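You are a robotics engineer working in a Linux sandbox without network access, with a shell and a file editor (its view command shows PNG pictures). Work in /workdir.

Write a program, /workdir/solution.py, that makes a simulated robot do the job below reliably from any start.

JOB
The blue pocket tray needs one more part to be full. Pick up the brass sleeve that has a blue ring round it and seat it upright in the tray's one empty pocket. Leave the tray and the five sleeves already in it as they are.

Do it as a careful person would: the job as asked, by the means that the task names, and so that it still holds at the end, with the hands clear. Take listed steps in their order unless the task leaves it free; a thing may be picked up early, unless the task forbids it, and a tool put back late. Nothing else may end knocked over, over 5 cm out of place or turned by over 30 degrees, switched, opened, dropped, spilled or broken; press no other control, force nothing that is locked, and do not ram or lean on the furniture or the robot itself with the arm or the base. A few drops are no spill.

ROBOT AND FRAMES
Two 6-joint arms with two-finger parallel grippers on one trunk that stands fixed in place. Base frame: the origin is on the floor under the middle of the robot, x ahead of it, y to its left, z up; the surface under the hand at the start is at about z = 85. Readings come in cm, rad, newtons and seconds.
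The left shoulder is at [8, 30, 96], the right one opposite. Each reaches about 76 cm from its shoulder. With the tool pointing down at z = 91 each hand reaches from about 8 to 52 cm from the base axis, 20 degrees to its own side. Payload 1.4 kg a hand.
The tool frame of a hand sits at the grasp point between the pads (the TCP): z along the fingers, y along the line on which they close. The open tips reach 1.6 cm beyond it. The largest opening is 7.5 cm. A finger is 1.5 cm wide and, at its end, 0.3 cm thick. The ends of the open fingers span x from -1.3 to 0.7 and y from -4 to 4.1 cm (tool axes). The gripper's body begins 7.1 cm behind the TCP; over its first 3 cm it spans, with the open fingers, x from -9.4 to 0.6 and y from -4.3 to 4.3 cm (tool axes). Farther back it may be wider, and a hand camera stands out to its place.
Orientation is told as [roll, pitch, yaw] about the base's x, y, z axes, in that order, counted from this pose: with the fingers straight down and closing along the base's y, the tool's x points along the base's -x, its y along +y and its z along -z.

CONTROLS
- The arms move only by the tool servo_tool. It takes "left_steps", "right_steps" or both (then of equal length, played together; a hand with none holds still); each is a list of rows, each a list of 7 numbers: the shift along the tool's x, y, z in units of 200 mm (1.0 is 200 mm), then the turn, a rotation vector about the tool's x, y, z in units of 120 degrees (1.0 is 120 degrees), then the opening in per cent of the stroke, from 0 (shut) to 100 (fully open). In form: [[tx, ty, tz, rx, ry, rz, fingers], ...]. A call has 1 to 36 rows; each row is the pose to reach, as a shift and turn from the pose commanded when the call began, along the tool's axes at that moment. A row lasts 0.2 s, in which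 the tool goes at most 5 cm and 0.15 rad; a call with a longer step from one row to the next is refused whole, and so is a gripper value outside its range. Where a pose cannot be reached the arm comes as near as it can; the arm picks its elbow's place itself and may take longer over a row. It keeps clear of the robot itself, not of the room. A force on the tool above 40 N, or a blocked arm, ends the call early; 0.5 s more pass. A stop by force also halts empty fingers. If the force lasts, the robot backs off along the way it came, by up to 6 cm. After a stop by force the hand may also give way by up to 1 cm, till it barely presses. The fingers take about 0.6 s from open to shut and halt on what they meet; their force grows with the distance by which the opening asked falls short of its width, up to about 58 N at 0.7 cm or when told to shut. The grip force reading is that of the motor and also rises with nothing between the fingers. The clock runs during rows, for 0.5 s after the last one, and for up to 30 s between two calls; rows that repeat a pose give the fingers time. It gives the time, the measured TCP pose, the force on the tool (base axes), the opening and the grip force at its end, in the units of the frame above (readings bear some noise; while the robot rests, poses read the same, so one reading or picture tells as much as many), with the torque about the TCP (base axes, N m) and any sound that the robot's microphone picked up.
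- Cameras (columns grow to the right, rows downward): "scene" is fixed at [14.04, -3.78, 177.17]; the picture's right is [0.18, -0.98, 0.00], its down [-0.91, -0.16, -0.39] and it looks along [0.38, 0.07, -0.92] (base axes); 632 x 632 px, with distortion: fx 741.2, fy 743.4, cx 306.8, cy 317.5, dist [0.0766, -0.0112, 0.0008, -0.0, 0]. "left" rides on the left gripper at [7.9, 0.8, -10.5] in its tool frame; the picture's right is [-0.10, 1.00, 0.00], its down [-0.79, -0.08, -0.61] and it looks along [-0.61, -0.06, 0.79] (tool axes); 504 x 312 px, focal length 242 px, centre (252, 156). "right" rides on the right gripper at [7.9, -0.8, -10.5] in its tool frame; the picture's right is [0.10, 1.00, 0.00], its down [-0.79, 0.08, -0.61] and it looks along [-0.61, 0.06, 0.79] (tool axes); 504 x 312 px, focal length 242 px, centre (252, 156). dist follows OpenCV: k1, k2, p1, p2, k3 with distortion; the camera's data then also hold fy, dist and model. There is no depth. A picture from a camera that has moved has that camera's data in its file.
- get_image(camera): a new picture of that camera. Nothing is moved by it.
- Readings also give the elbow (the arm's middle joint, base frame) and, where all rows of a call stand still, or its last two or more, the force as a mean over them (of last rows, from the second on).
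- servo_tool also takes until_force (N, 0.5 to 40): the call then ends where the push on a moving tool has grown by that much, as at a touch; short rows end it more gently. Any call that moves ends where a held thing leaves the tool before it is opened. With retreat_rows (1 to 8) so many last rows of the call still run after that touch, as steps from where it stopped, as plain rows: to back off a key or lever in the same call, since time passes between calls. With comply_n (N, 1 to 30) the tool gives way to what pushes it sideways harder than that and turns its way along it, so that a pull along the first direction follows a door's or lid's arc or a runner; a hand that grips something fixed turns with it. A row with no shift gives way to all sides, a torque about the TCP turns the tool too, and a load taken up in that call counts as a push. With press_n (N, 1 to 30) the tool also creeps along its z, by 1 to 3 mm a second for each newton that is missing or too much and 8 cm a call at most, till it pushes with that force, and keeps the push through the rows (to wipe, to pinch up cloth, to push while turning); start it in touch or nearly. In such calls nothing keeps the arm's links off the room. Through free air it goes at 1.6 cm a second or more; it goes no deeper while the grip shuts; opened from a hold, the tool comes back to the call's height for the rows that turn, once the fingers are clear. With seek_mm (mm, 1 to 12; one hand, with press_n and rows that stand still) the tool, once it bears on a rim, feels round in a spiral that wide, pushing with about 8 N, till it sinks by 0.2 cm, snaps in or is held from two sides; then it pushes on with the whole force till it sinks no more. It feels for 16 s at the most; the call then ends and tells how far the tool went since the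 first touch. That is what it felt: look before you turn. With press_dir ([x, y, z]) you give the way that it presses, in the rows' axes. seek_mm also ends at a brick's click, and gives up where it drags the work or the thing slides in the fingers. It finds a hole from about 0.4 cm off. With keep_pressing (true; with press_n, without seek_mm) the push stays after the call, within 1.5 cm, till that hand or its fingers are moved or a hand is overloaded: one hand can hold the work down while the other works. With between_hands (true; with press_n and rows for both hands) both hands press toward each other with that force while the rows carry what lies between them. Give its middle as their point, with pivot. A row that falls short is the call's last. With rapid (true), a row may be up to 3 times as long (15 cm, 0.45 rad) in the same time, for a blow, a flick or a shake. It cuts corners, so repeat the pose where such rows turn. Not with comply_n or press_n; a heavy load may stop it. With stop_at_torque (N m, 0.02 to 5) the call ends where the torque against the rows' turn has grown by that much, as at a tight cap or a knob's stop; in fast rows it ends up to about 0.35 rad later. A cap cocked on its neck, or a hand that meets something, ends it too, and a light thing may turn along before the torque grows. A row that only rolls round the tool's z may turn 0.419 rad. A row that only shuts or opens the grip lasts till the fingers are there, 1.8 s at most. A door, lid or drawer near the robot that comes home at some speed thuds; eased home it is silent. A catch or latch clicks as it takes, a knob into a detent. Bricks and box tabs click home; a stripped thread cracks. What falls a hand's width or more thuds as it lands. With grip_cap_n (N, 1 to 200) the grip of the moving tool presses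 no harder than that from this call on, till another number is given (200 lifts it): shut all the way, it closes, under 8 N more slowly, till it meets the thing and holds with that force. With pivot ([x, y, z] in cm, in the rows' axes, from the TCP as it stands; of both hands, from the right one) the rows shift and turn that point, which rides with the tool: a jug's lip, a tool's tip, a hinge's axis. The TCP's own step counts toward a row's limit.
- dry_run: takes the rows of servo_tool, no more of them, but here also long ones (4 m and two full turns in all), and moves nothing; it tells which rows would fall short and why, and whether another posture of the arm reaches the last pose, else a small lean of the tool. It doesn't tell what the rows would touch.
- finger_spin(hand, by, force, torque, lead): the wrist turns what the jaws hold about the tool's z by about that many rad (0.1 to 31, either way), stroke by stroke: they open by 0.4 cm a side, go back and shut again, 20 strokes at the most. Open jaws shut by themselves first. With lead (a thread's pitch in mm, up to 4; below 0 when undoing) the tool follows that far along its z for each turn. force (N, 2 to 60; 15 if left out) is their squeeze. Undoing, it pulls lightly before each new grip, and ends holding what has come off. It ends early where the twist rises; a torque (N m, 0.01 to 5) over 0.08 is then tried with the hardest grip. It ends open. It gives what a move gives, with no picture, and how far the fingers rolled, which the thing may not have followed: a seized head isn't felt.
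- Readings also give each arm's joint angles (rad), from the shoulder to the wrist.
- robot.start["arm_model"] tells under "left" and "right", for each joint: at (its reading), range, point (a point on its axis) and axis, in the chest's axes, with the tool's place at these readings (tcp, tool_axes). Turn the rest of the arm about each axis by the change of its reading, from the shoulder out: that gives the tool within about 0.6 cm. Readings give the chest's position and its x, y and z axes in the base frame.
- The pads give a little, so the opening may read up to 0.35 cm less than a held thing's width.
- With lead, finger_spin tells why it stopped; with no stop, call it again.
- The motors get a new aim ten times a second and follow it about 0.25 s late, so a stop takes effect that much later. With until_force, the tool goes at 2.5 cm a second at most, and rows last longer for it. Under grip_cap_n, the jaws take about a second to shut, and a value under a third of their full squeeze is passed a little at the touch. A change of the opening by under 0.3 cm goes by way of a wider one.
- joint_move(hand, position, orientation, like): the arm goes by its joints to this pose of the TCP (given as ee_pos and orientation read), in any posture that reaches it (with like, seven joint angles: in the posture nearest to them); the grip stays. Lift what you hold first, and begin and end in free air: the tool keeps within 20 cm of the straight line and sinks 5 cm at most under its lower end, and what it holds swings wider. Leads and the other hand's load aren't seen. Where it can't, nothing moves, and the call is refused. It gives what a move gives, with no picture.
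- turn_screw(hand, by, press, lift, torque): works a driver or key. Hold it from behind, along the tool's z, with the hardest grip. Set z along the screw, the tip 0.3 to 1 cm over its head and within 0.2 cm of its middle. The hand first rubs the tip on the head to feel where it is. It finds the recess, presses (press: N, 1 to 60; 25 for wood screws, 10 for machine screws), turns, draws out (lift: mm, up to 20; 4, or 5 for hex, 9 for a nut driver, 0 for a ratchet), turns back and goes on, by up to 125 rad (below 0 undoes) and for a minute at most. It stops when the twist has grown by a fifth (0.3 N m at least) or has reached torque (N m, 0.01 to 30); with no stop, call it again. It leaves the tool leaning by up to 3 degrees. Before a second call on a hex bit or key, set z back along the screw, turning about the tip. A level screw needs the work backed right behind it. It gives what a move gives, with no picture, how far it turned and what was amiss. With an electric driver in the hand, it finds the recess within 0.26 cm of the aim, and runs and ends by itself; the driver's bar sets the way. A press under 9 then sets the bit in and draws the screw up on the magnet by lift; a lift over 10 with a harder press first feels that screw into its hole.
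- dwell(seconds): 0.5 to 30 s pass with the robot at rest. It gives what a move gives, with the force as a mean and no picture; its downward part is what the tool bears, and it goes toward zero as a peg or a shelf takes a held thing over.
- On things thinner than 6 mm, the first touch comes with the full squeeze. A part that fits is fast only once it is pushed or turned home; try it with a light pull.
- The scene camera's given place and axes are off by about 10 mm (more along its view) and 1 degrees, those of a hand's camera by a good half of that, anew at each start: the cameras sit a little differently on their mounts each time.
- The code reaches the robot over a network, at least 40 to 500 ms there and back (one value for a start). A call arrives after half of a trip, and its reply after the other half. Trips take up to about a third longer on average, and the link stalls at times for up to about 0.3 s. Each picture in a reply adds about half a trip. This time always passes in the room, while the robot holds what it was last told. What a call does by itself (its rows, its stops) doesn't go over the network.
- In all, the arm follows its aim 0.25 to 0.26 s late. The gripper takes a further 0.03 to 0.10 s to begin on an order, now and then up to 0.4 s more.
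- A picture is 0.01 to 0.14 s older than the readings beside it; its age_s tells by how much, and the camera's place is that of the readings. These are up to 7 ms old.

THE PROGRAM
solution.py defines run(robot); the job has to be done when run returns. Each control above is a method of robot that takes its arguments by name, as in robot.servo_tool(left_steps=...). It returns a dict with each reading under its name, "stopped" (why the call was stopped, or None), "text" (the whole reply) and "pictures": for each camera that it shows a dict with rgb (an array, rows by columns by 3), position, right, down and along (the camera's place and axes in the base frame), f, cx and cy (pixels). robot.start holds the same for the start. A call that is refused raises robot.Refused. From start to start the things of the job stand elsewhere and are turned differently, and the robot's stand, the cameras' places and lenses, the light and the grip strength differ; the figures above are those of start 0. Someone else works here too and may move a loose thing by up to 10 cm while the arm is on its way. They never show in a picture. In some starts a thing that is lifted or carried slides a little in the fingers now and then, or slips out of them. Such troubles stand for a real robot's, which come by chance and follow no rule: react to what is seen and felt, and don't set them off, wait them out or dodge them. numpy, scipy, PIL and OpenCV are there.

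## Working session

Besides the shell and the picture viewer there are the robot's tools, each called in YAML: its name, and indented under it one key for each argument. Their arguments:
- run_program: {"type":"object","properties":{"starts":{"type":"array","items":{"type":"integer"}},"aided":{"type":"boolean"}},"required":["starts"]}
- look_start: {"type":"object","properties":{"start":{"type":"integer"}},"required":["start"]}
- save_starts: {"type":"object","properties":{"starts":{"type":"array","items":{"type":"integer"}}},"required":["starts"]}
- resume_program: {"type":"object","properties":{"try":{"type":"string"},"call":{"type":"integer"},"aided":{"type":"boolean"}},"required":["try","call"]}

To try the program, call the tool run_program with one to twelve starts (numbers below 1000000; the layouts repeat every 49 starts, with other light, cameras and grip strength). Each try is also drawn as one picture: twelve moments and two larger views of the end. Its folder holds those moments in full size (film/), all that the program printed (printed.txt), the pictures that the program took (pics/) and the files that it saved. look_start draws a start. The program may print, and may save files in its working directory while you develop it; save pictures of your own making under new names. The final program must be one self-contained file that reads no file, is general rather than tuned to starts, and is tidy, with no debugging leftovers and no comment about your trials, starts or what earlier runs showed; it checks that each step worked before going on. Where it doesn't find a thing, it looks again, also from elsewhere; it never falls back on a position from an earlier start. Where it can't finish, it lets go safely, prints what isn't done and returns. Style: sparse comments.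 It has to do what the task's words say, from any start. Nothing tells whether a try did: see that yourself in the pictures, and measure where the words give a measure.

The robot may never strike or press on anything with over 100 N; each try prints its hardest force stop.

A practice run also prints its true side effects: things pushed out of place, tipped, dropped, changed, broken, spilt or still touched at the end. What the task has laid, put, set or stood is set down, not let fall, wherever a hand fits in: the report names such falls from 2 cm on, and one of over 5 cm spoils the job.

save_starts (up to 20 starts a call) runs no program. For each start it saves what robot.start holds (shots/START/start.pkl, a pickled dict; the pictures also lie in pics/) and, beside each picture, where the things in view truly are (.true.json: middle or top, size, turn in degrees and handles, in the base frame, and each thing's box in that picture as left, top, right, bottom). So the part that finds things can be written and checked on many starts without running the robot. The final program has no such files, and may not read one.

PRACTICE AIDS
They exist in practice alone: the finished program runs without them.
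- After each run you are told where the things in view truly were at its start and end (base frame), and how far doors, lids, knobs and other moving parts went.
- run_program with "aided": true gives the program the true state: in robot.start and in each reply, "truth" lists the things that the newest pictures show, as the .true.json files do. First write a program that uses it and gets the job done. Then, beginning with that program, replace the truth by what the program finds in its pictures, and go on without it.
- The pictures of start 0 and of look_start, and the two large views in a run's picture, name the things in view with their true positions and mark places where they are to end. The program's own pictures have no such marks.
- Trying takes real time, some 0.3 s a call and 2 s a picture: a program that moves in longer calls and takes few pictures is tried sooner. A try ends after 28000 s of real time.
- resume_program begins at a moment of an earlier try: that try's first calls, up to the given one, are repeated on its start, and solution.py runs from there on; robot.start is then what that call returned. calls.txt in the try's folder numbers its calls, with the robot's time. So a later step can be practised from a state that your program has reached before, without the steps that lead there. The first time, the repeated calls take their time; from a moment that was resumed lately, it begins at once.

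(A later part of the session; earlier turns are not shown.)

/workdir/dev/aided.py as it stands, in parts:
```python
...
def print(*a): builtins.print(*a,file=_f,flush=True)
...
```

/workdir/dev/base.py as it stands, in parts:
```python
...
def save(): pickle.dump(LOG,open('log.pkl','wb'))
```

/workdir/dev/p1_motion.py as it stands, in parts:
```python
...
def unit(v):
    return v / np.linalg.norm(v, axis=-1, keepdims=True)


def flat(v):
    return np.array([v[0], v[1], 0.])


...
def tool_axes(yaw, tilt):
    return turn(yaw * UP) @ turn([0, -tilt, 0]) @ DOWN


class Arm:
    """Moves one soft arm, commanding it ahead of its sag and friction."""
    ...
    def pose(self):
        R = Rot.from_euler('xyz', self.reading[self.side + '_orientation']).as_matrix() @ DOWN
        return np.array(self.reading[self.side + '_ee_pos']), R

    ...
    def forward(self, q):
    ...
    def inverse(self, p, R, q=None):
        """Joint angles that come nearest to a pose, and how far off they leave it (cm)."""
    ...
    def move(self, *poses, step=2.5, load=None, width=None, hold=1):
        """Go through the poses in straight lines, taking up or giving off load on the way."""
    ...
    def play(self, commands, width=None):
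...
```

```bash
cd /workdir; cat > dev/t2.py <<'E'
import pickle,sys,numpy as np
sys.path.insert(0,'dev')
from p1_motion import *
np.set_printoptions(precision=3,suppress=True,linewidth=220)
class Rb: pass
start,log=pickle.load(open(sys.argv[1],'rb'))
rb=Rb(); rb.start=start
for side,tag,qc,q,F,T,pc,p,t in log:
    a=Arm(rb,side); J=a.forward(q)[2]
    tau=J[:3].T@np.array(F)/100+J[3:].T@np.array(T)
    print(side[0],tag[:14].ljust(14),'qc',qc[1:4],'dq',((q-qc)*1e3).round().astype(int),'tau',tau.round(2)[1:4],'F',F,'dp',(p-pc).round(1),t)
E
python3 dev/t2.py runs/009_start40/log.pkl
```

```text
r start          qc [0.514 1.395 0.086] dq [ -5 -11  13   3   1   3] tau [0.15 1.56 1.17] F [-6.2, -2.3, -0.9] dp [-0.2 -0.4  0. ] 5.5
r 64 101         qc [0.683 1.194 0.113] dq [ -1 -13   9  -8   5  -3] tau [0.51 2.15 1.55] F [-8.8, -3.1, -1.8] dp [-0.  -0.2  0.6] 7.1
r    dwell       qc [0.683 1.194 0.113] dq [ -1 -13   7  -8   5  -3] tau [0.53 1.66 1.15] F [-6.4, -2.1, -1.6] dp [-0.  -0.2  0.6] 8.9
r 67 100         qc [0.837 0.968 0.184] dq [  1 -11   6  -8   5  -3] tau [0.66 2.25 1.78] F [-10.5, -3.4, -2.0] dp [-0.  -0.   0.7] 10.5
r    dwell       qc [0.837 0.968 0.184] dq [  1 -11   6  -8   3  -3] tau [1.03 2.16 1.6 ] F [-8.3, -3.0, -2.3] dp [-0.  -0.   0.7] 12.3
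r 69 100         qc [0.97  0.726 0.293] dq [-1 -3  5 -2  2 -2] tau [2.26 3.75 3.07] F [-15.8, -5.2, -4.6] dp [-0.  -0.1  0. ] 13.9
r    dwell       qc [0.97  0.726 0.293] dq [-1 -3 -3  0  2 -2] tau [1.52 2.7  2.28] F [-12.1, -3.2, -3.2] dp [ 0.  -0.   0.4] 15.7
r 71 100 STOP st qc [1.116 0.523 0.412] dq [ 0  3 -5  2  1  0] tau [2.99 3.4  2.84] F [-12.3, -3.7, -4.5] dp [0. 0. 0.] 17.7
r    dwell       qc [1.116 0.523 0.412] dq [ 0 20 42  5  0  0] tau [3.33 2.84 1.84] F [-5.3, -1.4, -4.6] dp [-0.6 -0.2 -3.3] 19.5
r 72 100 STOP st qc [1.134 0.585 0.413] dq [ 0 -1  5 -3 -1 -1] tau [-0.6  -1.87 -2.02] F [12.1, 2.9, 0.5] dp [0. 0. 0.] 20.9
r    dwell       qc [1.134 0.585 0.413] dq [ 0  6 15 -5 -1 -1] tau [-1.2  -2.64 -2.66] F [15.0, 3.2, 1.0] dp [-0.1 -0.1 -1. ] 22.7
r 73 100 STOP st qc [1.127 0.554 0.407] dq [-1 -3  5 -4 -3 -2] tau [ 1.22  0.21 -0.39] F [5.2, 1.3, -1.7] dp [0. 0. 0.] 24.3
r    dwell       qc [1.126 0.554 0.407] dq [ -1  10 -11   5  -3   0] tau [ 0.27 -1.18 -1.7 ] F [11.6, 2.9, -0.5] dp [ 0.1 -0.  -0.2] 26.1
r 73.5 100 STOP  qc [1.119 0.569 0.406] dq [ 0  2 -4  1  1  0] tau [ 0.   -0.4  -0.51] F [3.1, 2.0, 0.0] dp [0. 0. 0.] 27.4
r    dwell       qc [1.119 0.569 0.406] dq [ 0 24 -7  1  1  0] tau [-0.81 -2.07 -2.23] F [12.8, 3.6, 0.8] dp [ 0.   0.  -1.4] 29.1
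r 73.5 99 STOP s qc [1.141 0.552 0.412] dq [ 0 -3  7 -4  1  1] tau [0.5  0.48 0.36] F [-1.0, -0.5, -0.6] dp [0. 0. 0.] 30.5
r    dwell       qc [1.141 0.552 0.412] dq [0 2 0 2 1 1] tau [ 0.29 -0.3  -0.53] F [4.4, 1.2, -0.4] dp [-0.  -0.  -0.2] 32.3
r 73.5 98 STOP s qc [1.144 0.573 0.375] dq [ 0  1 -1  0 -1  0] tau [-0.71 -1.57 -1.58] F [9.6, 2.4, 0.9] dp [0. 0. 0.] 33.9
r    dwell       qc [1.144 0.574 0.375] dq [ 0  3 -9  0 -1  0] tau [-1.33 -2.6  -2.57] F [14.5, 4.6, 1.6] dp [0.1 0.  0.2] 35.6
r 73.5 99 STOP s qc [1.14  0.55  0.369] dq [ 0 -4  9 -6  0  0] tau [-1.04 -2.3  -2.35] F [14.1, 3.8, 1.5] dp [0. 0. 0.] 37.1
r    dwell       qc [1.14  0.55  0.369] dq [ 0 -4 19 -9  0  0] tau [-0.58 -2.08 -2.3 ] F [14.3, 4.4, 0.7] dp [-0.1 -0.  -0.4] 38.9
r 73.5 100 STOP  qc [1.111 0.576 0.394] dq [ 1  1 -2  2  1 -1] tau [3.07 3.06 2.25] F [-8.1, -3.0, -4.3] dp [0. 0. 0.] 40.5
r    dwell       qc [1.111 0.576 0.394] dq [  1   4 -31 -12   1  -1] tau [-0.68 -1.51 -1.58] F [9.4, 2.1, 1.2] dp [0.5 0.2 1.3] 42.3
r 73.5 101 STOP  qc [1.091 0.589 0.378] dq [ 0  2 -1  1  1  1] tau [-0.03 -0.96 -1.16] F [7.8, 2.8, 0.3] dp [0. 0. 0.] 44.0
r    dwell       qc [1.091 0.589 0.378] dq [  0   9 -10  -4   1   1] tau [-0.19 -1.22 -1.43] F [9.1, 2.3, 0.4] dp [ 0.2  0.1 -0. ] 45.8
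r 72 101 STOP st qc [1.088 0.544 0.414] dq [ 0 -1  4 -4  0 -1] tau [1.15 0.83 0.47] F [-0.3, 0.1, -1.5] dp [0. 0. 0.] 47.5
r    dwell       qc [1.088 0.544 0.414] dq [ 0  1  4 -2  0 -1] tau [1.12 0.72 0.33] F [0.6, -0.7, -1.5] dp [-0.  -0.  -0.2] 49.3
r 70 101 STOP st qc [1.088 0.558 0.422] dq [ 0 -1  2 -1  0 -1] tau [-0.54 -1.48 -1.61] F [9.3, 3.1, 1.1] dp [0. 0. 0.] 50.8
r    dwell       qc [1.088 0.558 0.422] dq [ 0 19  4  0  0 -1] tau [ 0.04 -1.78 -2.33] F [14.9, 3.9, 0.0] dp [-0.  -0.  -1.4] 52.5
r 67 101         qc [0.839 0.926 0.225] dq [ -1  18 -24  33   2   0] tau [-1.36 -3.25 -2.61] F [14.1, 4.2, 3.3] dp [-0.  -0.1 -0.7] 54.1
r    dwell       qc [0.839 0.926 0.225] dq [-1 -1  1 -7  3  0] tau [-1.04 -2.41 -1.91] F [9.9, 3.8, 2.5] dp [ 0.1 -0.1  0.3] 56.0
r 71 99          qc [1.235 0.249 0.505] dq [ -1 -99 125 -93   2   0] tau [-0.72  0.02  0.55] F [-5.4, -2.2, 0.4] dp [ 0.1 -0.   3.2] 57.8
r    dwell       qc [1.235 0.249 0.505] dq [  -2 -148  280 -163    2   -3] tau [1.36 1.21 0.85] F [-2.3, -1.4, -2.0] dp [-0.2 -0.3  0.9] 59.4
r 73 98 STOP sto qc [1.162 0.612 0.387] dq [ 0  2 -5  2 -2 -2] tau [4.   4.34 3.33] F [-13.5, -3.8, -4.6] dp [0. 0. 0.] 60.7
r    dwell       qc [1.162 0.612 0.387] dq [ -2  30 -47   4  -2   0] tau [ 0.47 -1.45 -2.11] F [14.5, 4.2, -1.8] dp [ 0.5  0.1 -0.1] 62.5
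r back           qc [0.787 0.937 0.265] dq [ -1 -30  42 -52   3   0] tau [-0.95 -2.57 -2.01] F [10.9, 3.3, 3.1] dp [ 0.  -0.1  1.2] 65.3
l start          qc [0.517 1.393 0.079] dq [ -4 -18   8  12  -4   6] tau [-0.12  1.02  0.83] F [-4.8, 1.6, -0.3] dp [-0.4  0.3  0.4] 75.5
l 64 101         qc [0.683 1.194 0.113] dq [  1 -13  14 -10   3   5] tau [0.07 1.58 1.22] F [-7.6, 2.6, -0.9] dp [-0.2  0.   0.4] 77.1
l    dwell       qc [0.683 1.194 0.113] dq [  1 -13  14 -10   3   5] tau [0.22 1.36 1.  ] F [-6.1, 1.7, -1.0] dp [-0.2  0.   0.4] 78.9
l 67 100         qc [0.838 0.968 0.184] dq [ -1 -19  27 -16   3   5] tau [0.5  1.9  1.51] F [-9.1, 2.2, -1.5] dp [-0.2  0.1  0.4] 80.5
l    dwell       qc [0.838 0.968 0.184] dq [ -1 -19  25 -16   3   5] tau [0.2  1.5  1.27] F [-8.1, 1.4, -0.9] dp [-0.2  0.1  0.5] 82.3
l 69 100         qc [0.97  0.726 0.293] dq [ -1 -10   5  -5   3   5] tau [1.54 2.57 2.11] F [-11.0, 3.0, -3.2] dp [-0.   0.1  0.6] 83.9
l    dwell       qc [0.97  0.726 0.293] dq [ -1 -10   5  -5   3   5] tau [0.67 1.71 1.56] F [-9.0, 2.4, -1.7] dp [-0.   0.1  0.6] 85.7
l 71 100         qc [1.178 0.329 0.482] dq [ -1  -7 -39   5   3   5] tau [-1.62 -0.9  -0.22] F [-1.9, 0.9, 2.1] dp [0.1 0.1 2. ] 87.3
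l    dwell       qc [1.178 0.328 0.483] dq [ -1   9 -31   9   3   5] tau [-0.4   0.1   0.52] F [-4.1, 2.3, 0.2] dp [0.1 0.1 0.6] 89.1
l 72 100         qc [1.16  0.38  0.447] dq [  1  36 -96  59   3   5] tau [-0.46 -0.16  0.11] F [-1.6, 1.1, 0.5] dp [-0.1  0.   0.6] 90.7
l    dwell       qc [1.16  0.38  0.447] dq [  1  36 -96  59   3   5] tau [-0.72 -0.29  0.1 ] F [-2.4, -0.5, 0.9] dp [-0.1  0.   0.6] 92.5
l 73 100         qc [1.167 0.38  0.439] dq [  -1   55 -115   65    3    5] tau [0.23 0.18 0.12] F [-0.4, 0.4, -0.4] dp [ 0.   0.1 -0.1] 94.1
l    dwell       qc [1.167 0.38  0.439] dq [  -1   55 -116   65    3    5] tau [0.   0.02 0.04] F [-0.5, 0.1, -0.1] dp [ 0.   0.1 -0. ] 95.9
l 73.5 100       qc [1.17  0.38  0.435] dq [  -1   52 -127   68    3    5] tau [-1.45 -0.8  -0.18] F [-1.9, -0.5, 2.0] dp [0.  0.1 0.7] 97.5
l    dwell       qc [1.17  0.38  0.435] dq [  -1   52 -127   68    3    5] tau [-0.78 -0.46 -0.15] F [-0.8, 0.3, 1.0] dp [0.  0.1 0.7] 99.3
l 73.5 99        qc [1.187 0.38  0.418] dq [  -1   77 -125   88    3    5] tau [1.33 0.81 0.32] F [1.1, -0.3, -1.7] dp [-0.1  0.1 -1.5] 100.8
l    dwell       qc [1.187 0.38  0.418] dq [  -1   77 -123   81    3    5] tau [1.47 0.89 0.35] F [1.1, -0.5, -1.9] dp [-0.1  0.1 -1.4] 102.7
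l 73.5 98        qc [1.205 0.38  0.401] dq [ -1  60 -99  65   3   5] tau [ 0.73  0.25 -0.18] F [3.3, -1.3, -0.8] dp [-0.1  0.1 -1.1] 104.2
l    dwell       qc [1.205 0.38  0.401] dq [ -1  60 -90  63   3   5] tau [ 1.7   0.79 -0.05] F [4.0, -1.4, -2.3] dp [-0.1  0.1 -1.5] 106.0
l 73.5 99        qc [1.187 0.38  0.418] dq [ -1  40 -62  39   3   5] tau [1.08 0.76 0.43] F [-0.7, 0.8, -1.6] dp [-0.   0.  -0.8] 107.7
l    dwell       qc [1.187 0.38  0.418] dq [ -1  40 -62  39   3   5] tau [0.89 0.6  0.31] F [-0.3, 0.3, -1.3] dp [-0.   0.1 -0.8] 109.5
l 73.5 100       qc [1.17  0.38  0.435] dq [  1  40 -83  48   3   5] tau [-0.05  0.17  0.35] F [-2.5, 1.1, -0.1] dp [0. 0. 0.] 111.1
l    dwell       qc [1.17  0.38  0.435] dq [  1  40 -83  48   3   5] tau [-0.29  0.04  0.31] F [-3.1, 0.0, 0.2] dp [0. 0. 0.] 112.9
l 73.5 101       qc [1.153 0.38  0.451] dq [ -1  34 -99  66   3   3] tau [-1.06 -0.37  0.25] F [-3.8, 0.4, 1.3] dp [-0.1  0.1  0.8] 114.5
l    dwell       qc [1.153 0.38  0.451] dq [  -1   34 -104   66    3    3] tau [-0.98 -0.41  0.11] F [-2.8, 1.4, 1.1] dp [-0.1  0.1  1. ] 116.3
l 72 101         qc [1.142 0.38  0.464] dq [  -1   40 -113   60    2    3] tau [-0.77 -0.33  0.07] F [-2.5, 0.0, 0.8] dp [0.  0.1 1.1] 117.9
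l    dwell       qc [1.142 0.38  0.464] dq [  -1   41 -113   60    3    3] tau [-0.71 -0.3   0.08] F [-2.4, -0.5, 0.8] dp [0.  0.1 1.1] 119.7
l 70 101         qc [1.106 0.426 0.458] dq [ -1   6 -16   1   3   3] tau [-0.3  -0.87 -1.11] F [6.8, -1.9, 1.1] dp [0.1 0.  0.2] 121.3
l    dwell       qc [1.106 0.426 0.458] dq [ -1  16 -35  20   3   3] tau [-0.39 -0.33 -0.23] F [0.5, -0.8, 0.6] dp [0.  0.1 0. ] 123.1
l 67 101         qc [0.839 0.926 0.225] dq [ 1 23  1 14  3  5] tau [ 1.02  0.04 -0.29] F [4.4, -0.3, -1.2] dp [-0.1  0.  -1.8] 124.7
l    dwell       qc [0.839 0.926 0.225] dq [ 1 23  9 14  3  3] tau [1.47 1.5  0.93] F [-2.7, 0.9, -2.3] dp [-0.2  0.  -2.2] 126.5
l 71 99          qc [1.235 0.249 0.505] dq [ -1 -52  84 -36   3   3] tau [-0.32  0.28  0.71] F [-6.0, 1.6, -0.1] dp [-0.1  0.2  0.6] 128.3
l    dwell       qc [1.235 0.249 0.505] dq [ -1 -52  72 -37   3   3] tau [-1.39 -1.01 -0.61] F [0.9, -1.7, 2.1] dp [-0.1  0.1  1.2] 130.1
l 73 98          qc [1.202 0.38  0.405] dq [ -1  48 -87  52   3   5] tau [1.   0.81 0.59] F [-2.4, 0.7, -1.6] dp [ 0.   0.1 -0.5] 131.7
l    dwell       qc [1.202 0.38  0.405] dq [ -1  48 -87  52   3   5] tau [0.76 0.63 0.47] F [-2.1, 0.1, -1.2] dp [ 0.   0.1 -0.5] 133.5
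l back           qc [0.788 0.937 0.265] dq [ -1  20 -19  21   2   3] tau [-0.68 -2.93 -2.58] F [14.4, -4.8, 2.7] dp [ 0.1  0.1 -0.9] 136.5
```

```bash
cd /workdir; cat > dev/exp2.py <<'E'

import pickle
def run(robot):
    log=[]
    for side,sg in (('right',1),('left',-1)):
        a=Arm(robot,side); a.low[2]=.1
        def rec(tag):
            log.append((side,tag,a.qc,a.q,a.reading[side+'_contact_force'],a.reading[side+'_ft_torque'],a.command[0],a.pose[0],a.reading['t']))
        def goq(q,tag,n=4):
            q0=a.qc; a.qc=q
            try: a.play([a.forward(q0+(q-q0)*k/n)[:2] for k in range(1,n+1)])
            except Trouble as e: tag+=' STOP '+str(e)[:60]; a.qc=a.q
            rec(tag)
        p,R=a.pose
        a.move((np.r_[p[:2],103],R))
        yaw=.28*sg; R=tool_axes(yaw,np.radians(70)); h=unit(flat(R[:,2]))
        P=lambda r,z: a.base+h*r+[0,0,z]
        a.move((P(64,99),R)); a.qc=a.inverse(*a.command)[0]; rec('start')
        for q3 in (1.0,.9,.8,.7,.6,.5,.4,.5,.7,.9):
            lo,hi=60,76
            for _ in range(14):
                r=(lo+hi)/2; q,e=a.inverse(P(r,98),R,np.array([yaw*sg,.8,1,0,1.57,0]))
                if e>.01 or q[2]<q3: hi=r
                else: lo=r
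            goq(a.inverse(P(lo,98),R,np.array([yaw*sg,.8,1,0,1.57,0]))[0],f'{q3} {lo:.1f}',10)
            for k in range(3): a.reading=robot.dwell(seconds=.5); rec('   dwell')
        goq(a.inverse(P(64,103),R)[0],'back',10)
        a.move((np.array([33,-31*sg,103]),tool_axes(0,.5)))
    pickle.dump((robot.start,log),open('log.pkl','wb'))
E
cat dev/p1_motion.py dev/exp2.py > solution.py
python3 - <<'E'
import pickle,numpy as np
s=pickle.load(open('/workdir/shots/0/start.pkl','rb'))
m=s['arm_model']['left']
for k,v in m.items(): print(k,v)
E
```

```text
at [-0.00384, 0.13701, 0.0, 2.06507, 0.93131, 1.57656, -0.00332]
range [[-2.58309, 3.01942], [-1.53589, 2.05949], [0.0, 0.0], [0.03491, 3.05433], [-1.53589, 1.53589], [0.03491, 3.10669], [-2.05949, 2.05949]]
point [[6.0, 30.0, -4.09], [8.0, 30.01, 0.0], [8.0, 30.01, 0.0], [11.61, 30.02, 26.15], [34.93, 30.11, 16.54], [38.94, 30.13, 9.17], [35.01, 30.13, 5.61]]
axis [[0.0, 0.0, -1.0], [-0.0039, 1.0, 0.0], [0.0, 0.0, 0.0], [-0.0039, 1.0, 0.0], [-0.0039, 1.0, 0.0], [1.0, 0.0039, 0.0081], [-0.0081, -0.0057, 1.0]]
slides [False, False, False, False, False, False, False]
tcp [30.72, 30.21, -7.53]
tool_axes [[-1.0, -0.0006, -0.0081], [-0.0007, 1.0, 0.0057], [0.0081, 0.0057, -1.0]]
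```

run_program:
  starts: [40]
  aided: true

```text
start 40: the program ran to its end; ended at 159 s after 88 calls; force stops 3, the hardest at 40 N; side effects: none; picture: runs/010_start40/film.png
truly, at the start (base frame, cm): blue-ringed brass sleeve middle [77.0, -9.0, 88.2], turned -83.0 degrees; front middle pocket top [55.1, 16.4, 85.6], turned -90.0 degrees; turned brass sleeve middle [55.1, 23.9, 88.9], turned -90.0 degrees; pocket tray middle [59.0, 16.4, 85.8], turned -90.0 degrees; turned brass sleeve middle [62.9, 23.9, 88.9], turned -74.0 degrees; turned brass sleeve middle [55.1, 8.9, 88.9], turned -90.0 degrees; turned brass sleeve middle [62.9, 16.4, 88.9], turned -90.0 degrees; turned brass sleeve middle [62.9, 8.9, 88.9], turned -27.0 degrees; cleaning cloth middle [81.0, -22.0, 85.3], its own corners [[74.3, -16.1, 85.1], [74.2, -16.7, 85.3], [74.6, -16.6, 85.4], [74.9, -16.2, 85.6]], 27% lying open; parts scale tare button middle [72.9, -0.1, 86.9], slid to -0.0 (shut 0.0, open 0.2)
truly, at the end (base frame, cm): blue-ringed brass sleeve middle [77.0, -9.0, 88.2], turned -83.0 degrees; front middle pocket top [55.1, 16.4, 85.6], turned -90.0 degrees; turned brass sleeve middle [55.1, 23.9, 88.9], turned -90.0 degrees; turned brass sleeve middle [62.9, 23.9, 88.9], turned -74.0 degrees; turned brass sleeve middle [55.1, 8.9, 88.9], turned -90.0 degrees; pocket tray middle [59.0, 16.4, 85.8], turned -90.0 degrees; turned brass sleeve middle [62.9, 16.4, 88.9], turned -90.0 degrees; turned brass sleeve middle [62.9, 8.9, 88.9], turned -27.0 degrees
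truly, parts that move: parts scale tare button slides from 0 (shut) to 2 (open) mm: -0 at the start, -0 to -0 on the way, -0 at the end; ram back button slides from 0 (shut) to 4 (open) mm: -0 at the start, -0 to -0 on the way, -0 at the end; ram out button slides from 0 (shut) to 4 (open) mm: -0 at the start, -0 to -0 on the way, -0 at the end; feeder emergency stop slides from 0 (shut) to 8 (open) mm: 0 at the start, 0 to 0 on the way, 0 at the end; counter reset button slides from 0 (shut) to 4 (open) mm: -0 at the start, -0 to -0 on the way, -0 at the end
```

```bash
cd /workdir; python3 dev/t2.py runs/010_start40/log.pkl
```

```text
r start          qc [ 0.677  1.354 -0.108] dq [ -7 -14  14   7   1   4] tau [-0.33  0.88  0.67] F [-5.2, -1.8, 0.4] dp [-0.2 -0.6  0.1] 5.7
r 1.0 68.8       qc [0.896 1.    0.024] dq [ -1 -15  14 -14   2  -3] tau [0.26 1.77 1.33] F [-9.6, -3.1, -0.9] dp [-0.  -0.1  0.7] 8.5
r    dwell       qc [0.896 1.    0.024] dq [ -1 -15  14 -14   2  -3] tau [0.56 1.82 1.31] F [-8.8, -2.3, -1.3] dp [-0.  -0.1  0.7] 9.8
r    dwell       qc [0.896 1.    0.024] dq [ -1 -15  14 -14   2  -3] tau [0.12 1.38 1.05] F [-7.9, -2.3, -0.6] dp [-0.  -0.1  0.7] 11.1
r    dwell       qc [0.896 1.    0.024] dq [ -1 -15  12 -14   2  -3] tau [0.65 1.78 1.25] F [-8.0, -2.6, -1.4] dp [-0.  -0.1  0.7] 12.4
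r 0.9 69.8       qc [0.95 0.9  0.07] dq [ -1 -18  18 -16   2  -3] tau [0.15 1.63 1.32] F [-10.1, -2.8, -0.8] dp [-0.1 -0.1  0.7] 15.2
r    dwell       qc [0.95 0.9  0.07] dq [ -1 -18  18 -16   2  -3] tau [0.65 1.8  1.33] F [-8.9, -2.7, -1.5] dp [-0.1 -0.1  0.7] 16.5
r    dwell       qc [0.95 0.9  0.07] dq [ -1 -18  16 -16   2  -3] tau [0.54 1.65 1.24] F [-8.5, -2.4, -1.3] dp [-0.1 -0.1  0.7] 17.8
r    dwell       qc [0.95 0.9  0.07] dq [ -1 -18  16 -16   2  -3] tau [-0.31  1.05  0.97] F [-8.3, -2.3, 0.0] dp [-0.1 -0.1  0.7] 19.1
r 0.8 70.6       qc [1.004 0.8   0.116] dq [ -1 -14  12 -13   0  -3] tau [-0.6  -0.53 -0.3 ] F [1.0, -0.4, 0.9] dp [ 0.  -0.1  0.7] 21.9
r    dwell       qc [1.004 0.8   0.116] dq [ -1 -13  10 -13   0  -3] tau [0.64 1.37 1.06] F [-6.7, -2.1, -1.3] dp [ 0.  -0.1  0.7] 23.2
r    dwell       qc [1.004 0.8   0.116] dq [ -1 -13  10 -13   0  -3] tau [0.32 1.09 0.9 ] F [-6.1, -2.4, -0.8] dp [ 0.  -0.1  0.7] 24.5
r    dwell       qc [1.004 0.8   0.116] dq [ -1 -13  10 -13   0  -3] tau [0.11 0.93 0.82] F [-6.1, -2.1, -0.5] dp [ 0.  -0.1  0.7] 25.8
r 0.7 71.2       qc [1.056 0.7   0.163] dq [-1 -7  0 -8  0 -3] tau [0.55 2.52 2.37] F [-17.2, -5.0, -1.7] dp [ 0.1 -0.1  0.7] 28.6
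r    dwell       qc [1.056 0.7   0.163] dq [-1 -5 -4 -6  0 -3] tau [1.22 2.16 1.76] F [-10.6, -3.4, -2.3] dp [ 0.1 -0.   0.8] 29.9
r    dwell       qc [1.056 0.7   0.163] dq [-1 -5 -4 -6  0 -3] tau [1.09 2.02 1.67] F [-10.5, -2.5, -2.1] dp [ 0.1 -0.   0.8] 31.2
r    dwell       qc [1.056 0.7   0.163] dq [-1 -5 -4 -6  0 -3] tau [0.86 1.81 1.53] F [-9.9, -3.2, -1.8] dp [ 0.1 -0.   0.8] 32.5
r 0.6 71.8       qc [1.108 0.6   0.212] dq [ -1 -22  23 -18   0  -3] tau [0.63 1.74 1.67] F [-11.3, -3.8, -1.5] dp [-0.  -0.1  0.9] 35.3
r    dwell       qc [1.108 0.6   0.212] dq [ -1 -21  21 -18   0  -3] tau [0.82 1.91 1.77] F [-11.9, -3.1, -1.8] dp [-0.  -0.1  0.9] 36.5
r    dwell       qc [1.108 0.6   0.212] dq [ -1 -21  21 -18   0  -3] tau [0.3  1.38 1.41] F [-10.3, -3.1, -1.0] dp [-0.  -0.1  0.9] 37.8
r    dwell       qc [1.108 0.6   0.212] dq [ -1 -21  21 -18   0  -3] tau [0.26 1.45 1.5 ] F [-10.8, -4.4, -1.0] dp [-0.  -0.1  0.9] 39.1
r 0.5 72.2 STOP  qc [1.162 0.578 0.258] dq [0 0 0 0 0 0] tau [ 0.14 -1.52 -1.89] F [14.4, 3.7, -0.4] dp [0. 0. 0.] 41.9
r    dwell       qc [1.162 0.578 0.258] dq [ 0  2  3 -3 -2  0] tau [-0.7  -2.22 -2.31] F [15.5, 4.6, 0.7] dp [ 0.   0.1 -0.2] 43.1
r    dwell       qc [1.162 0.578 0.258] dq [ 0  0  3 -3 -2  0] tau [ 0.11 -1.56 -1.92] F [14.2, 5.1, -0.4] dp [ 0.   0.1 -0.2] 44.4
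r    dwell       qc [1.162 0.578 0.258] dq [ 0  0  3 -5 -2  0] tau [-0.7  -2.1  -2.16] F [14.6, 4.2, 0.8] dp [ 0.   0.1 -0.1] 45.7
r 0.4 72.5 STOP  qc [1.148 0.572 0.255] dq [0 0 0 0 0 0] tau [ 0.58 -0.55 -0.92] F [8.5, 2.4, -0.7] dp [0. 0. 0.] 47.8
r    dwell       qc [1.148 0.572 0.255] dq [  0   9 -12   0   0   0] tau [-0.22 -1.81 -2.09] F [15.3, 4.3, 0.4] dp [ 0.1  0.1 -0.1] 49.1
r    dwell       qc [1.148 0.572 0.255] dq [  0   9 -12   0   0   0] tau [-0.14 -1.72 -2.03] F [14.8, 3.9, 0.2] dp [ 0.1  0.1 -0. ] 50.4
r    dwell       qc [1.148 0.572 0.255] dq [  0   9 -10   0   0   0] tau [-0.03 -1.65 -1.99] F [14.9, 4.2, 0.1] dp [ 0.1  0.1 -0. ] 51.7
r 0.5 72.2 STOP  qc [1.14  0.571 0.257] dq [0 0 0 0 0 0] tau [ 0.23 -1.05 -1.37] F [11.0, 3.1, -0.1] dp [0. 0. 0.] 54.5
r    dwell       qc [1.14  0.571 0.257] dq [ 0 12 -2 -2  0  0] tau [-0.61 -2.13 -2.27] F [15.3, 5.2, 0.9] dp [ 0.1  0.  -0.8] 55.7
r    dwell       qc [1.14  0.571 0.257] dq [ 0 10  0 -2  0  0] tau [-0.73 -2.24 -2.34] F [16.1, 3.7, 1.1] dp [ 0.   0.  -0.8] 57.0
r    dwell       qc [1.14  0.571 0.257] dq [ 0 10  0 -2  0  0] tau [ 0.29 -1.41 -1.83] F [14.7, 3.7, -0.3] dp [ 0.   0.  -0.8] 58.3
r 0.7 71.2       qc [1.056 0.7   0.163] dq [-1 -2  0 -2 -2  0] tau [-0.28 -1.81 -1.75] F [12.8, 4.1, 1.0] dp [ 0.  -0.   0.3] 61.2
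r    dwell       qc [1.056 0.7   0.163] dq [-1 -2  0 -2 -2  0] tau [-0.65 -1.88 -1.67] F [11.6, 3.2, 1.5] dp [ 0.  -0.   0.2] 62.5
r    dwell       qc [1.056 0.7   0.163] dq [-1 -2  0 -2 -2  0] tau [-0.59 -1.8  -1.62] F [11.2, 3.6, 1.4] dp [ 0.  -0.   0.2] 63.7
r    dwell       qc [1.056 0.7   0.163] dq [-1 -2  0 -2 -2  0] tau [-1.12 -2.06 -1.69] F [10.4, 3.4, 2.1] dp [ 0.  -0.   0.2] 65.0
r 0.9 69.8       qc [0.95 0.9  0.07] dq [ -1   6 -15   3   0   0] tau [-0.26 -1.62 -1.34] F [9.7, 2.7, 0.8] dp [0.2 0.  0.2] 67.8
r    dwell       qc [0.95 0.9  0.07] dq [ -1   6 -15   3   0   0] tau [-0.13 -1.36 -1.14] F [8.6, 2.4, 0.6] dp [0.2 0.  0.2] 69.1
r    dwell       qc [0.95 0.9  0.07] dq [ -1   6 -15   3   0   0] tau [ 0.74 -0.89 -0.97] F [9.5, 2.6, -0.6] dp [0.2 0.  0.2] 70.4
r    dwell       qc [0.95 0.9  0.07] dq [ -1   6 -15   3   0   0] tau [-0.21 -1.34 -1.1 ] F [7.9, 3.0, 0.7] dp [0.2 0.  0.2] 71.7
r back           qc [0.64  1.243 0.037] dq [-1 -3 -2 -4  0  0] tau [ 1.16  0.08 -0.2 ] F [3.6, 2.1, -1.4] dp [ 0.1 -0.   0.4] 74.6
l start          qc [ 0.679  1.351 -0.115] dq [ -4  -4 -11  17   4  10] tau [-0.14 -0.61 -0.32] F [3.0, 0.5, 0.6] dp [0.1 0.3 0.4] 85.0
l 1.0 68.8       qc [0.896 1.    0.024] dq [ -2 -16  16 -15   5   5] tau [0.52 0.17 0.02] F [1.2, -0.2, -0.7] dp [0.  0.3 0.7] 87.8
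l    dwell       qc [0.896 1.    0.024] dq [ -1 -15  14 -14   5   5] tau [0.44 1.3  0.92] F [-6.0, 2.1, -1.0] dp [-0.   0.2  0.6] 89.1
l    dwell       qc [0.896 1.    0.024] dq [ -1 -15  14 -14   5   5] tau [0.63 1.47 1.  ] F [-6.0, 2.9, -1.3] dp [-0.   0.2  0.6] 90.4
l    dwell       qc [0.896 1.    0.024] dq [ -1 -15  14 -14   5   5] tau [0.47 1.37 0.95] F [-6.4, 1.8, -1.1] dp [-0.   0.2  0.6] 91.7
l 0.9 69.8       qc [0.95 0.9  0.07] dq [ -1 -15  13 -14   5   5] tau [1.22 2.82 2.07] F [-13.1, 3.8, -2.5] dp [-0.   0.2  0.7] 94.5
l    dwell       qc [0.95 0.9  0.07] dq [ -1 -15  13 -14   5   5] tau [0.38 1.55 1.22] F [-8.5, 2.5, -1.0] dp [0.  0.2 0.7] 95.8
l    dwell       qc [0.95 0.9  0.07] dq [ -1 -15  13 -14   5   5] tau [1.22 2.06 1.42] F [-7.9, 2.5, -2.2] dp [0.  0.2 0.7] 97.1
l    dwell       qc [0.95 0.9  0.07] dq [ -1 -15  13 -14   5   5] tau [0.72 1.63 1.18] F [-7.4, 2.6, -1.5] dp [0.  0.2 0.7] 98.5
l 0.8 70.6       qc [1.004 0.8   0.116] dq [ -2 -21  29 -22   5   5] tau [0.71 2.5  2.06] F [-14.1, 4.3, -1.7] dp [-0.1  0.2  0.6] 101.3
l    dwell       qc [1.004 0.8   0.116] dq [ -1 -23  29 -22   5   5] tau [0.06 1.35 1.21] F [-9.2, 3.1, -0.6] dp [-0.1  0.2  0.7] 102.6
l    dwell       qc [1.004 0.8   0.116] dq [ -1 -23  29 -22   5   5] tau [0.5  1.51 1.21] F [-8.2, 3.0, -1.2] dp [-0.1  0.2  0.7] 103.9
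l    dwell       qc [1.004 0.8   0.116] dq [ -1 -21  29 -22   5   5] tau [0.6  1.62 1.29] F [-8.3, 3.4, -1.3] dp [-0.1  0.2  0.7] 105.2
l 0.7 71.2       qc [1.056 0.7   0.163] dq [ -1 -28  40 -27   3   5] tau [0.45 1.49 1.32] F [-9.2, 2.3, -1.1] dp [-0.1  0.2  0.7] 108.0
l    dwell       qc [1.056 0.7   0.163] dq [ -1 -26  40 -27   3   5] tau [0.17 1.18 1.09] F [-8.0, 3.3, -0.7] dp [-0.1  0.2  0.7] 109.3
l    dwell       qc [1.056 0.7   0.163] dq [ -1 -26  40 -27   3   5] tau [1.18 1.8  1.35] F [-7.5, 3.0, -2.1] dp [-0.1  0.2  0.7] 110.6
l    dwell       qc [1.056 0.7   0.163] dq [ -1 -26  38 -27   3   5] tau [0.67 1.5  1.24] F [-8.2, 1.9, -1.4] dp [-0.1  0.2  0.7] 111.8
l 0.6 71.8       qc [1.108 0.6   0.212] dq [ -1 -15  18 -18   3   5] tau [0.51 1.34 1.27] F [-9.2, 1.0, -1.2] dp [0.1 0.1 0.7] 114.7
l    dwell       qc [1.108 0.6   0.212] dq [ -1 -15  18 -18   3   5] tau [0.3  1.06 1.06] F [-7.4, 2.7, -0.8] dp [0.1 0.1 0.7] 115.9
l    dwell       qc [1.108 0.6   0.212] dq [ -1 -15  18 -18   3   5] tau [0.32 1.07 1.06] F [-7.3, 2.6, -0.8] dp [0.1 0.1 0.7] 117.2
l    dwell       qc [1.108 0.6   0.212] dq [ -1 -15  18 -18   3   5] tau [0.45 1.18 1.13] F [-7.9, 1.3, -1.0] dp [0.1 0.1 0.7] 118.5
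l 0.5 72.2       qc [1.159 0.5   0.26 ] dq [ -2 -26  43 -30   3   5] tau [0.11 0.84 0.98] F [-7.5, 1.6, -0.5] dp [-0.   0.3  0.6] 121.3
l    dwell       qc [1.159 0.5   0.26 ] dq [ -2 -26  41 -30   3   5] tau [0.23 0.93 1.02] F [-7.5, 1.9, -0.7] dp [-0.   0.3  0.6] 122.6
l    dwell       qc [1.159 0.5   0.26 ] dq [ -2 -26  41 -30   3   5] tau [0.19 0.81 0.9 ] F [-6.7, 1.5, -0.6] dp [-0.   0.3  0.6] 123.9
l    dwell       qc [1.159 0.5   0.26 ] dq [ -2 -26  41 -30   3   5] tau [0.8  1.23 1.1 ] F [-6.7, 2.1, -1.5] dp [0.  0.3 0.6] 125.2
l 0.4 72.5       qc [1.21 0.4  0.31] dq [ -2 -30  45 -29   3   5] tau [0.41 1.16 1.35] F [-9.7, 2.7, -1.1] dp [0.  0.2 0.6] 128.0
l    dwell       qc [1.21 0.4  0.31] dq [ -2 -30  45 -29   3   5] tau [-0.02  0.53  0.76] F [-5.8, 1.4, -0.2] dp [0.  0.2 0.7] 129.3
l    dwell       qc [1.21 0.4  0.31] dq [ -2 -30  43 -29   3   5] tau [0.57 0.86 0.85] F [-5.0, 2.8, -1.1] dp [0.  0.2 0.7] 130.6
l    dwell       qc [1.21 0.4  0.31] dq [ -2 -30  43 -29   3   5] tau [-0.26  0.36  0.66] F [-5.8, 1.2, 0.1] dp [0.  0.2 0.7] 131.9
l 0.5 72.2       qc [1.159 0.5   0.26 ] dq [-2  5 -4 -7  3  5] tau [-0.2  -0.49 -0.55] F [3.4, -1.0, 0.3] dp [ 0.2  0.2 -0. ] 134.8
l    dwell       qc [1.159 0.5   0.26 ] dq [-2  7 -4 -5  3  5] tau [0.69 0.42 0.15] F [0.4, 0.3, -1.0] dp [ 0.2  0.2 -0.1] 136.1
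l    dwell       qc [1.159 0.5   0.26 ] dq [-2  7 -4 -5  3  5] tau [-0.24 -0.28 -0.25] F [0.9, -1.0, 0.3] dp [ 0.2  0.2 -0.1] 137.4
l    dwell       qc [1.159 0.5   0.26 ] dq [-2  5 -4 -5  3  5] tau [0.68 0.37 0.1 ] F [0.6, -0.2, -1.0] dp [ 0.2  0.2 -0.1] 138.7
l 0.7 71.2       qc [1.056 0.7   0.163] dq [-1 16 -7 -6  3  3] tau [-0.64 -1.56 -1.34] F [9.1, -3.4, 1.3] dp [ 0.2  0.1 -0.5] 141.5
l    dwell       qc [1.056 0.7   0.163] dq [-1 16 -7 -6  3  3] tau [-0.99 -1.87 -1.55] F [9.6, -3.0, 1.7] dp [ 0.2  0.1 -0.5] 142.8
l    dwell       qc [1.056 0.7   0.163] dq [-1 16 -7 -6  3  3] tau [ 0.2  -0.82 -0.94] F [7.5, -2.7, -0.1] dp [ 0.2  0.1 -0.5] 144.1
l    dwell       qc [1.056 0.7   0.163] dq [-1 16 -7 -6  3  3] tau [-0.08 -1.11 -1.13] F [8.5, -1.9, 0.3] dp [ 0.2  0.1 -0.5] 145.4
l 0.9 69.8       qc [0.95 0.9  0.07] dq [-4 19 -1  2  3  3] tau [ 0.17 -1.86 -1.66] F [13.0, -3.9, 0.0] dp [ 0.1  0.3 -1.2] 148.2
l    dwell       qc [0.95 0.9  0.07] dq [-2 19 -1  2  3  3] tau [-0.7  -1.47 -1.07] F [6.5, -2.4, 1.2] dp [ 0.1  0.2 -1.2] 149.5
l    dwell       qc [0.95 0.9  0.07] dq [-2 19 -1  2  3  3] tau [-0.21 -1.28 -1.04] F [7.8, -1.5, 0.5] dp [ 0.1  0.2 -1.2] 150.8
l    dwell       qc [0.95 0.9  0.07] dq [-2 19 -1  2  3  3] tau [ 0.09 -1.09 -0.95] F [7.7, -2.4, 0.1] dp [ 0.1  0.2 -1.2] 152.1
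l back           qc [0.64  1.243 0.037] dq [-2 21 -9  3  2  3] tau [ 0.13 -1.37 -1.05] F [7.5, -1.6, 0.6] dp [ 0.2  0.1 -0.9] 154.8
```

```bash
cd /workdir; cat > dev/lm.py <<'E'
import pickle,sys,numpy as np,cv2
from PIL import Image,ImageDraw
def tile(ims,cols,out='/workdir/dev/v.png',scale=1):
    ims=[Image.fromarray(i) if isinstance(i,np.ndarray) else i for i in ims]
    if scale!=1: ims=[i.resize((int(i.width*scale),int(i.height*scale)),Image.LANCZOS) for i in ims]
    w=max(i.width for i in ims);h=max(i.height for i in ims)
    M=Image.new('RGB',(w*cols,h*((len(ims)+cols-1)//cols)))
    for k,i in enumerate(ims): M.paste(i,(w*(k%cols),h*(k//cols)))
    M.save(out)
def label(rgb,text,flip=True):
    i=Image.fromarray(np.ascontiguousarray(rgb[::-1,::-1] if flip else rgb)); ImageDraw.Draw(i).text((3,3),text,fill=(255,255,0)); return i
if __name__=='__main__':
    ims=[]
    for a in sys.argv[2:]:
        run,idx=a.split(':')
        start,LOG=pickle.load(open(f'/workdir/runs/{run}/log.pkl','rb'))
        for k in map(int,idx.split(',')):
            tag,side,rd,im=LOG[k]; n,p=list(im['pictures'].items())[0]
            ims.append(label(p['rgb'],f'{run} {k} {tag}',n!='scene'))
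    tile(ims,int(sys.argv[1]))
E
python3 - <<'E'
import pickle,glob
for f in sorted(glob.glob('/workdir/runs/00[78]*/log.pkl')):
    print(f.split('/')[-2],' '.join(f'{k}:{l[0]}' for k,l in enumerate(pickle.load(open(f,'rb'))[1])))
E
python3 dev/lm.py 3 008_start5:1,2,3,4,6,7,8,9,11,13,15,16
```

```text
007_start12 0:park 1:hover 2:pre 3:near 4:at 5:shut 6:lift 7:over 8:over2 9:fix 10:fix 11:fix 12:fix 13:fix 14:unloaded 15:open 16:back 17:end
007_start3 0:park 1:hover 2:pre 3:near 4:at 5:shut 6:lift 7:carried 8:down 9:unloaded 10:open 11:back 12:staged 13:hover 14:pre 15:near 16:at 17:shut 18:lift 19:over 20:over2 21:fix 22:fix 23:fix 24:fix 25:fix 26:unloaded 27:open 28:back 29:end
007_start4 0:park 1:hover 2:pre 3:near 4:at 5:shut 6:lift 7:carried 8:down 9:unloaded 10:open 11:back 12:staged 13:hover 14:pre 15:near 16:at 17:shut 18:lift 19:over 20:over2 21:fix 22:fix 23:fix 24:fix 25:fix 26:unloaded 27:open 28:back 29:end
007_start8 0:park 1:hover 2:pre 3:near 4:at 5:shut 6:lift 7:over 8:over2 9:fix 10:fix 11:fix 12:fix 13:fix 14:unloaded 15:open 16:back 17:end
008_start10 0:park 1:hover 2:pre 3:near 4:at 5:shut 6:lift 7:over 8:over2 9:fix 10:fix 11:fix 12:fix 13:fix 14:unloaded 15:open 16:back 17:end
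008_start11 0:park 1:hover 2:pre 3:near 4:at 5:shut 6:lift 7:carried 8:down 9:unloaded 10:open 11:back 12:trouble 13:trouble 14:trouble 15:park 16:hover 17:pre 18:near 19:at 20:shut 21:lift 22:over 23:over2 24:fix 25:fix 26:fix 27:fix 28:fix 29:unloaded 30:open 31:back 32:end
008_start13 0:park 1:hover 2:pre 3:near 4:at 5:shut 6:lift 7:carried 8:down 9:unloaded 10:open 11:back 12:staged 13:hover 14:pre 15:near 16:at 17:shut 18:lift 19:over 20:over2 21:fix 22:fix 23:fix 24:fix 25:fix 26:unloaded 27:open 28:back 29:end
008_start14 0:park 1:hover 2:pre 3:near 4:at 5:shut 6:lift 7:over 8:over2 9:fix 10:fix 11:fix 12:fix 13:fix 14:unloaded 15:open 16:back 17:end
008_start35 0:park 1:hover 2:pre 3:near 4:at 5:shut 6:trouble 7:trouble 8:trouble 9:park 10:hover 11:pre 12:near 13:at 14:shut 15:lift 16:carried 17:down 18:unloaded 19:open 20:back 21:staged 22:hover 23:pre 24:near 25:at 26:shut 27:lift 28:over 29:over2 30:fix 31:fix 32:fix 33:fix 34:fix 35:unloaded 36:open 37:back 38:end
008_start40 0:park 1:hover 2:pre 3:near 4:trouble 5:trouble
008_start5 0:park 1:hover 2:pre 3:near 4:at 5:shut 6:lift 7:carried 8:down 9:unloaded 10:open 11:back 12:staged 13:hover 14:pre 15:near 16:at 17:shut 18:lift 19:over 20:over2 21:fix 22:fix 23:fix 24:fix 25:fix 26:unloaded 27:open 28:back 29:end
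008_start6 0:park 1:hover 2:pre 3:near 4:at 5:shut 6:trouble 7:trouble 8:trouble 9:park 10:hover 11:pre 12:near 13:at 14:shut 15:lift 16:carried 17:down 18:unloaded 19:open 20:back 21:staged 22:hover 23:pre 24:near 25:at 26:shut 27:lift 28:over 29:over2 30:fix 31:fix 32:fix 33:fix 34:fix 35:unloaded 36:open 37:back 38:end
```

View /workdir/dev/v.png

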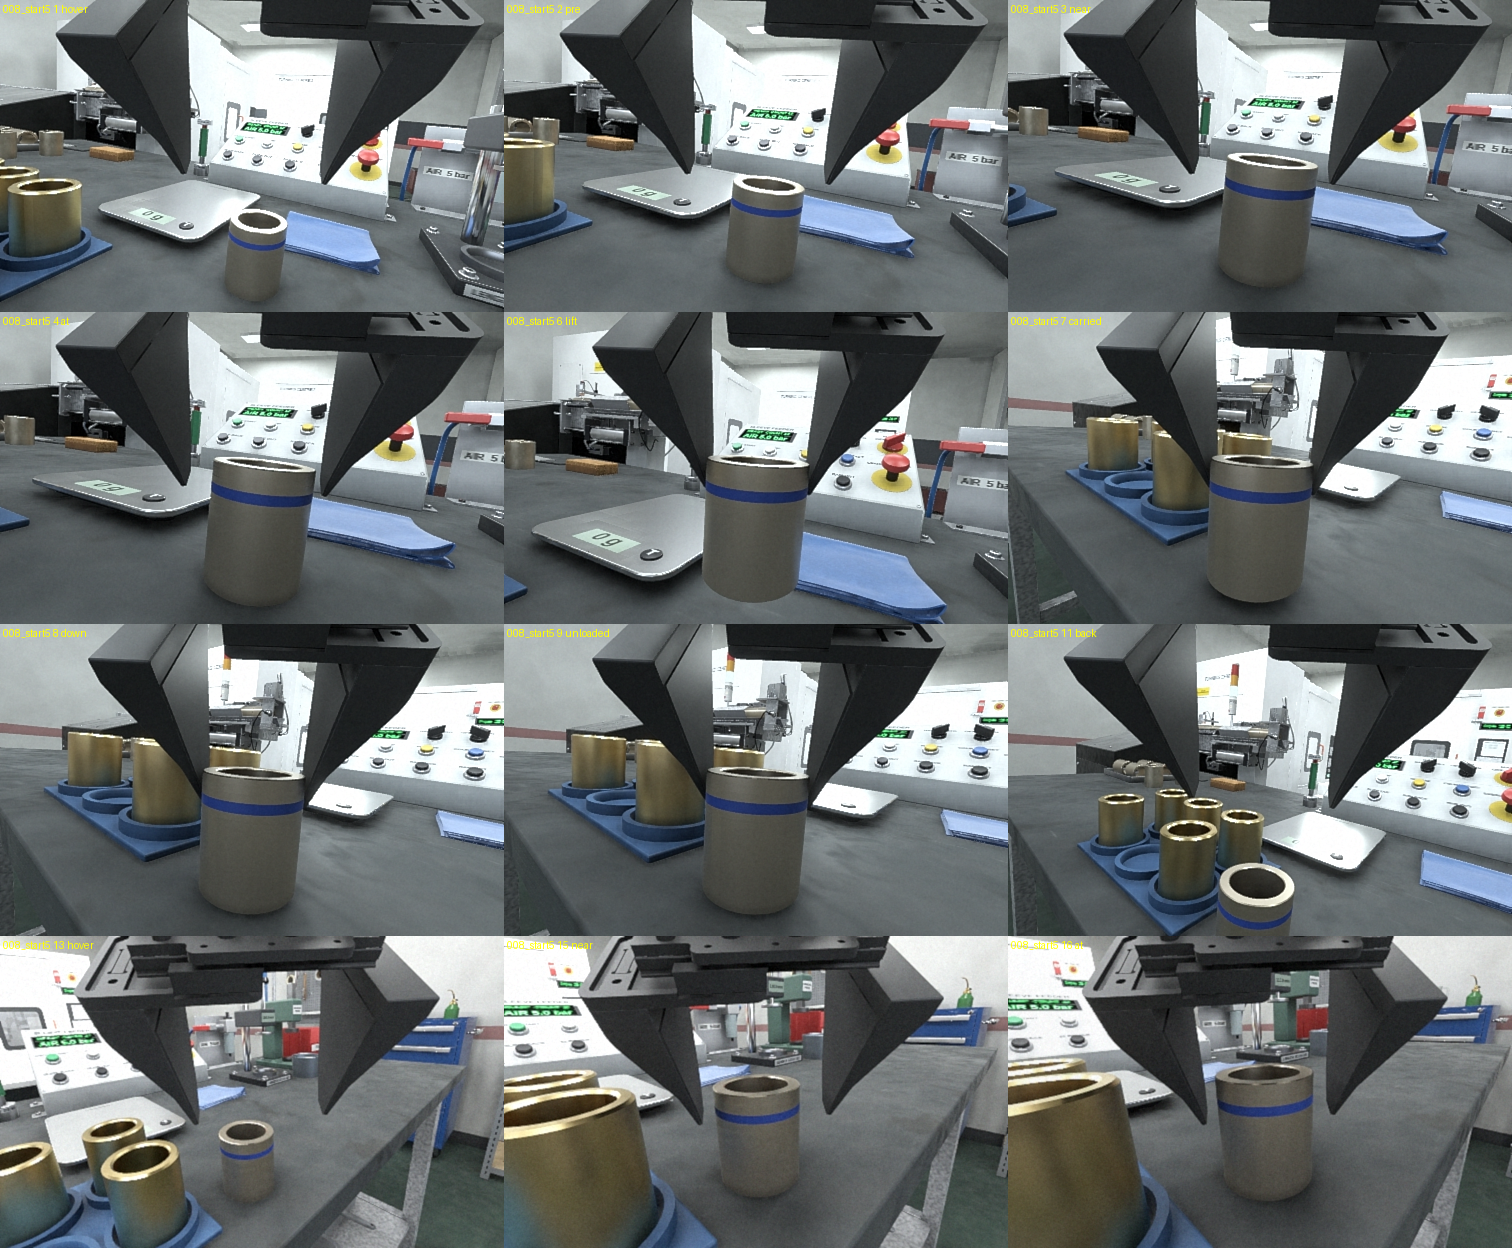

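```bash
cd /workdir; python3 dev/lm.py 3 008_start5:19,20,22,24,27,28 008_start14:7,8,10 007_start8:7,8,11 008_start10:7,9,13
```

```text
(no output)
```

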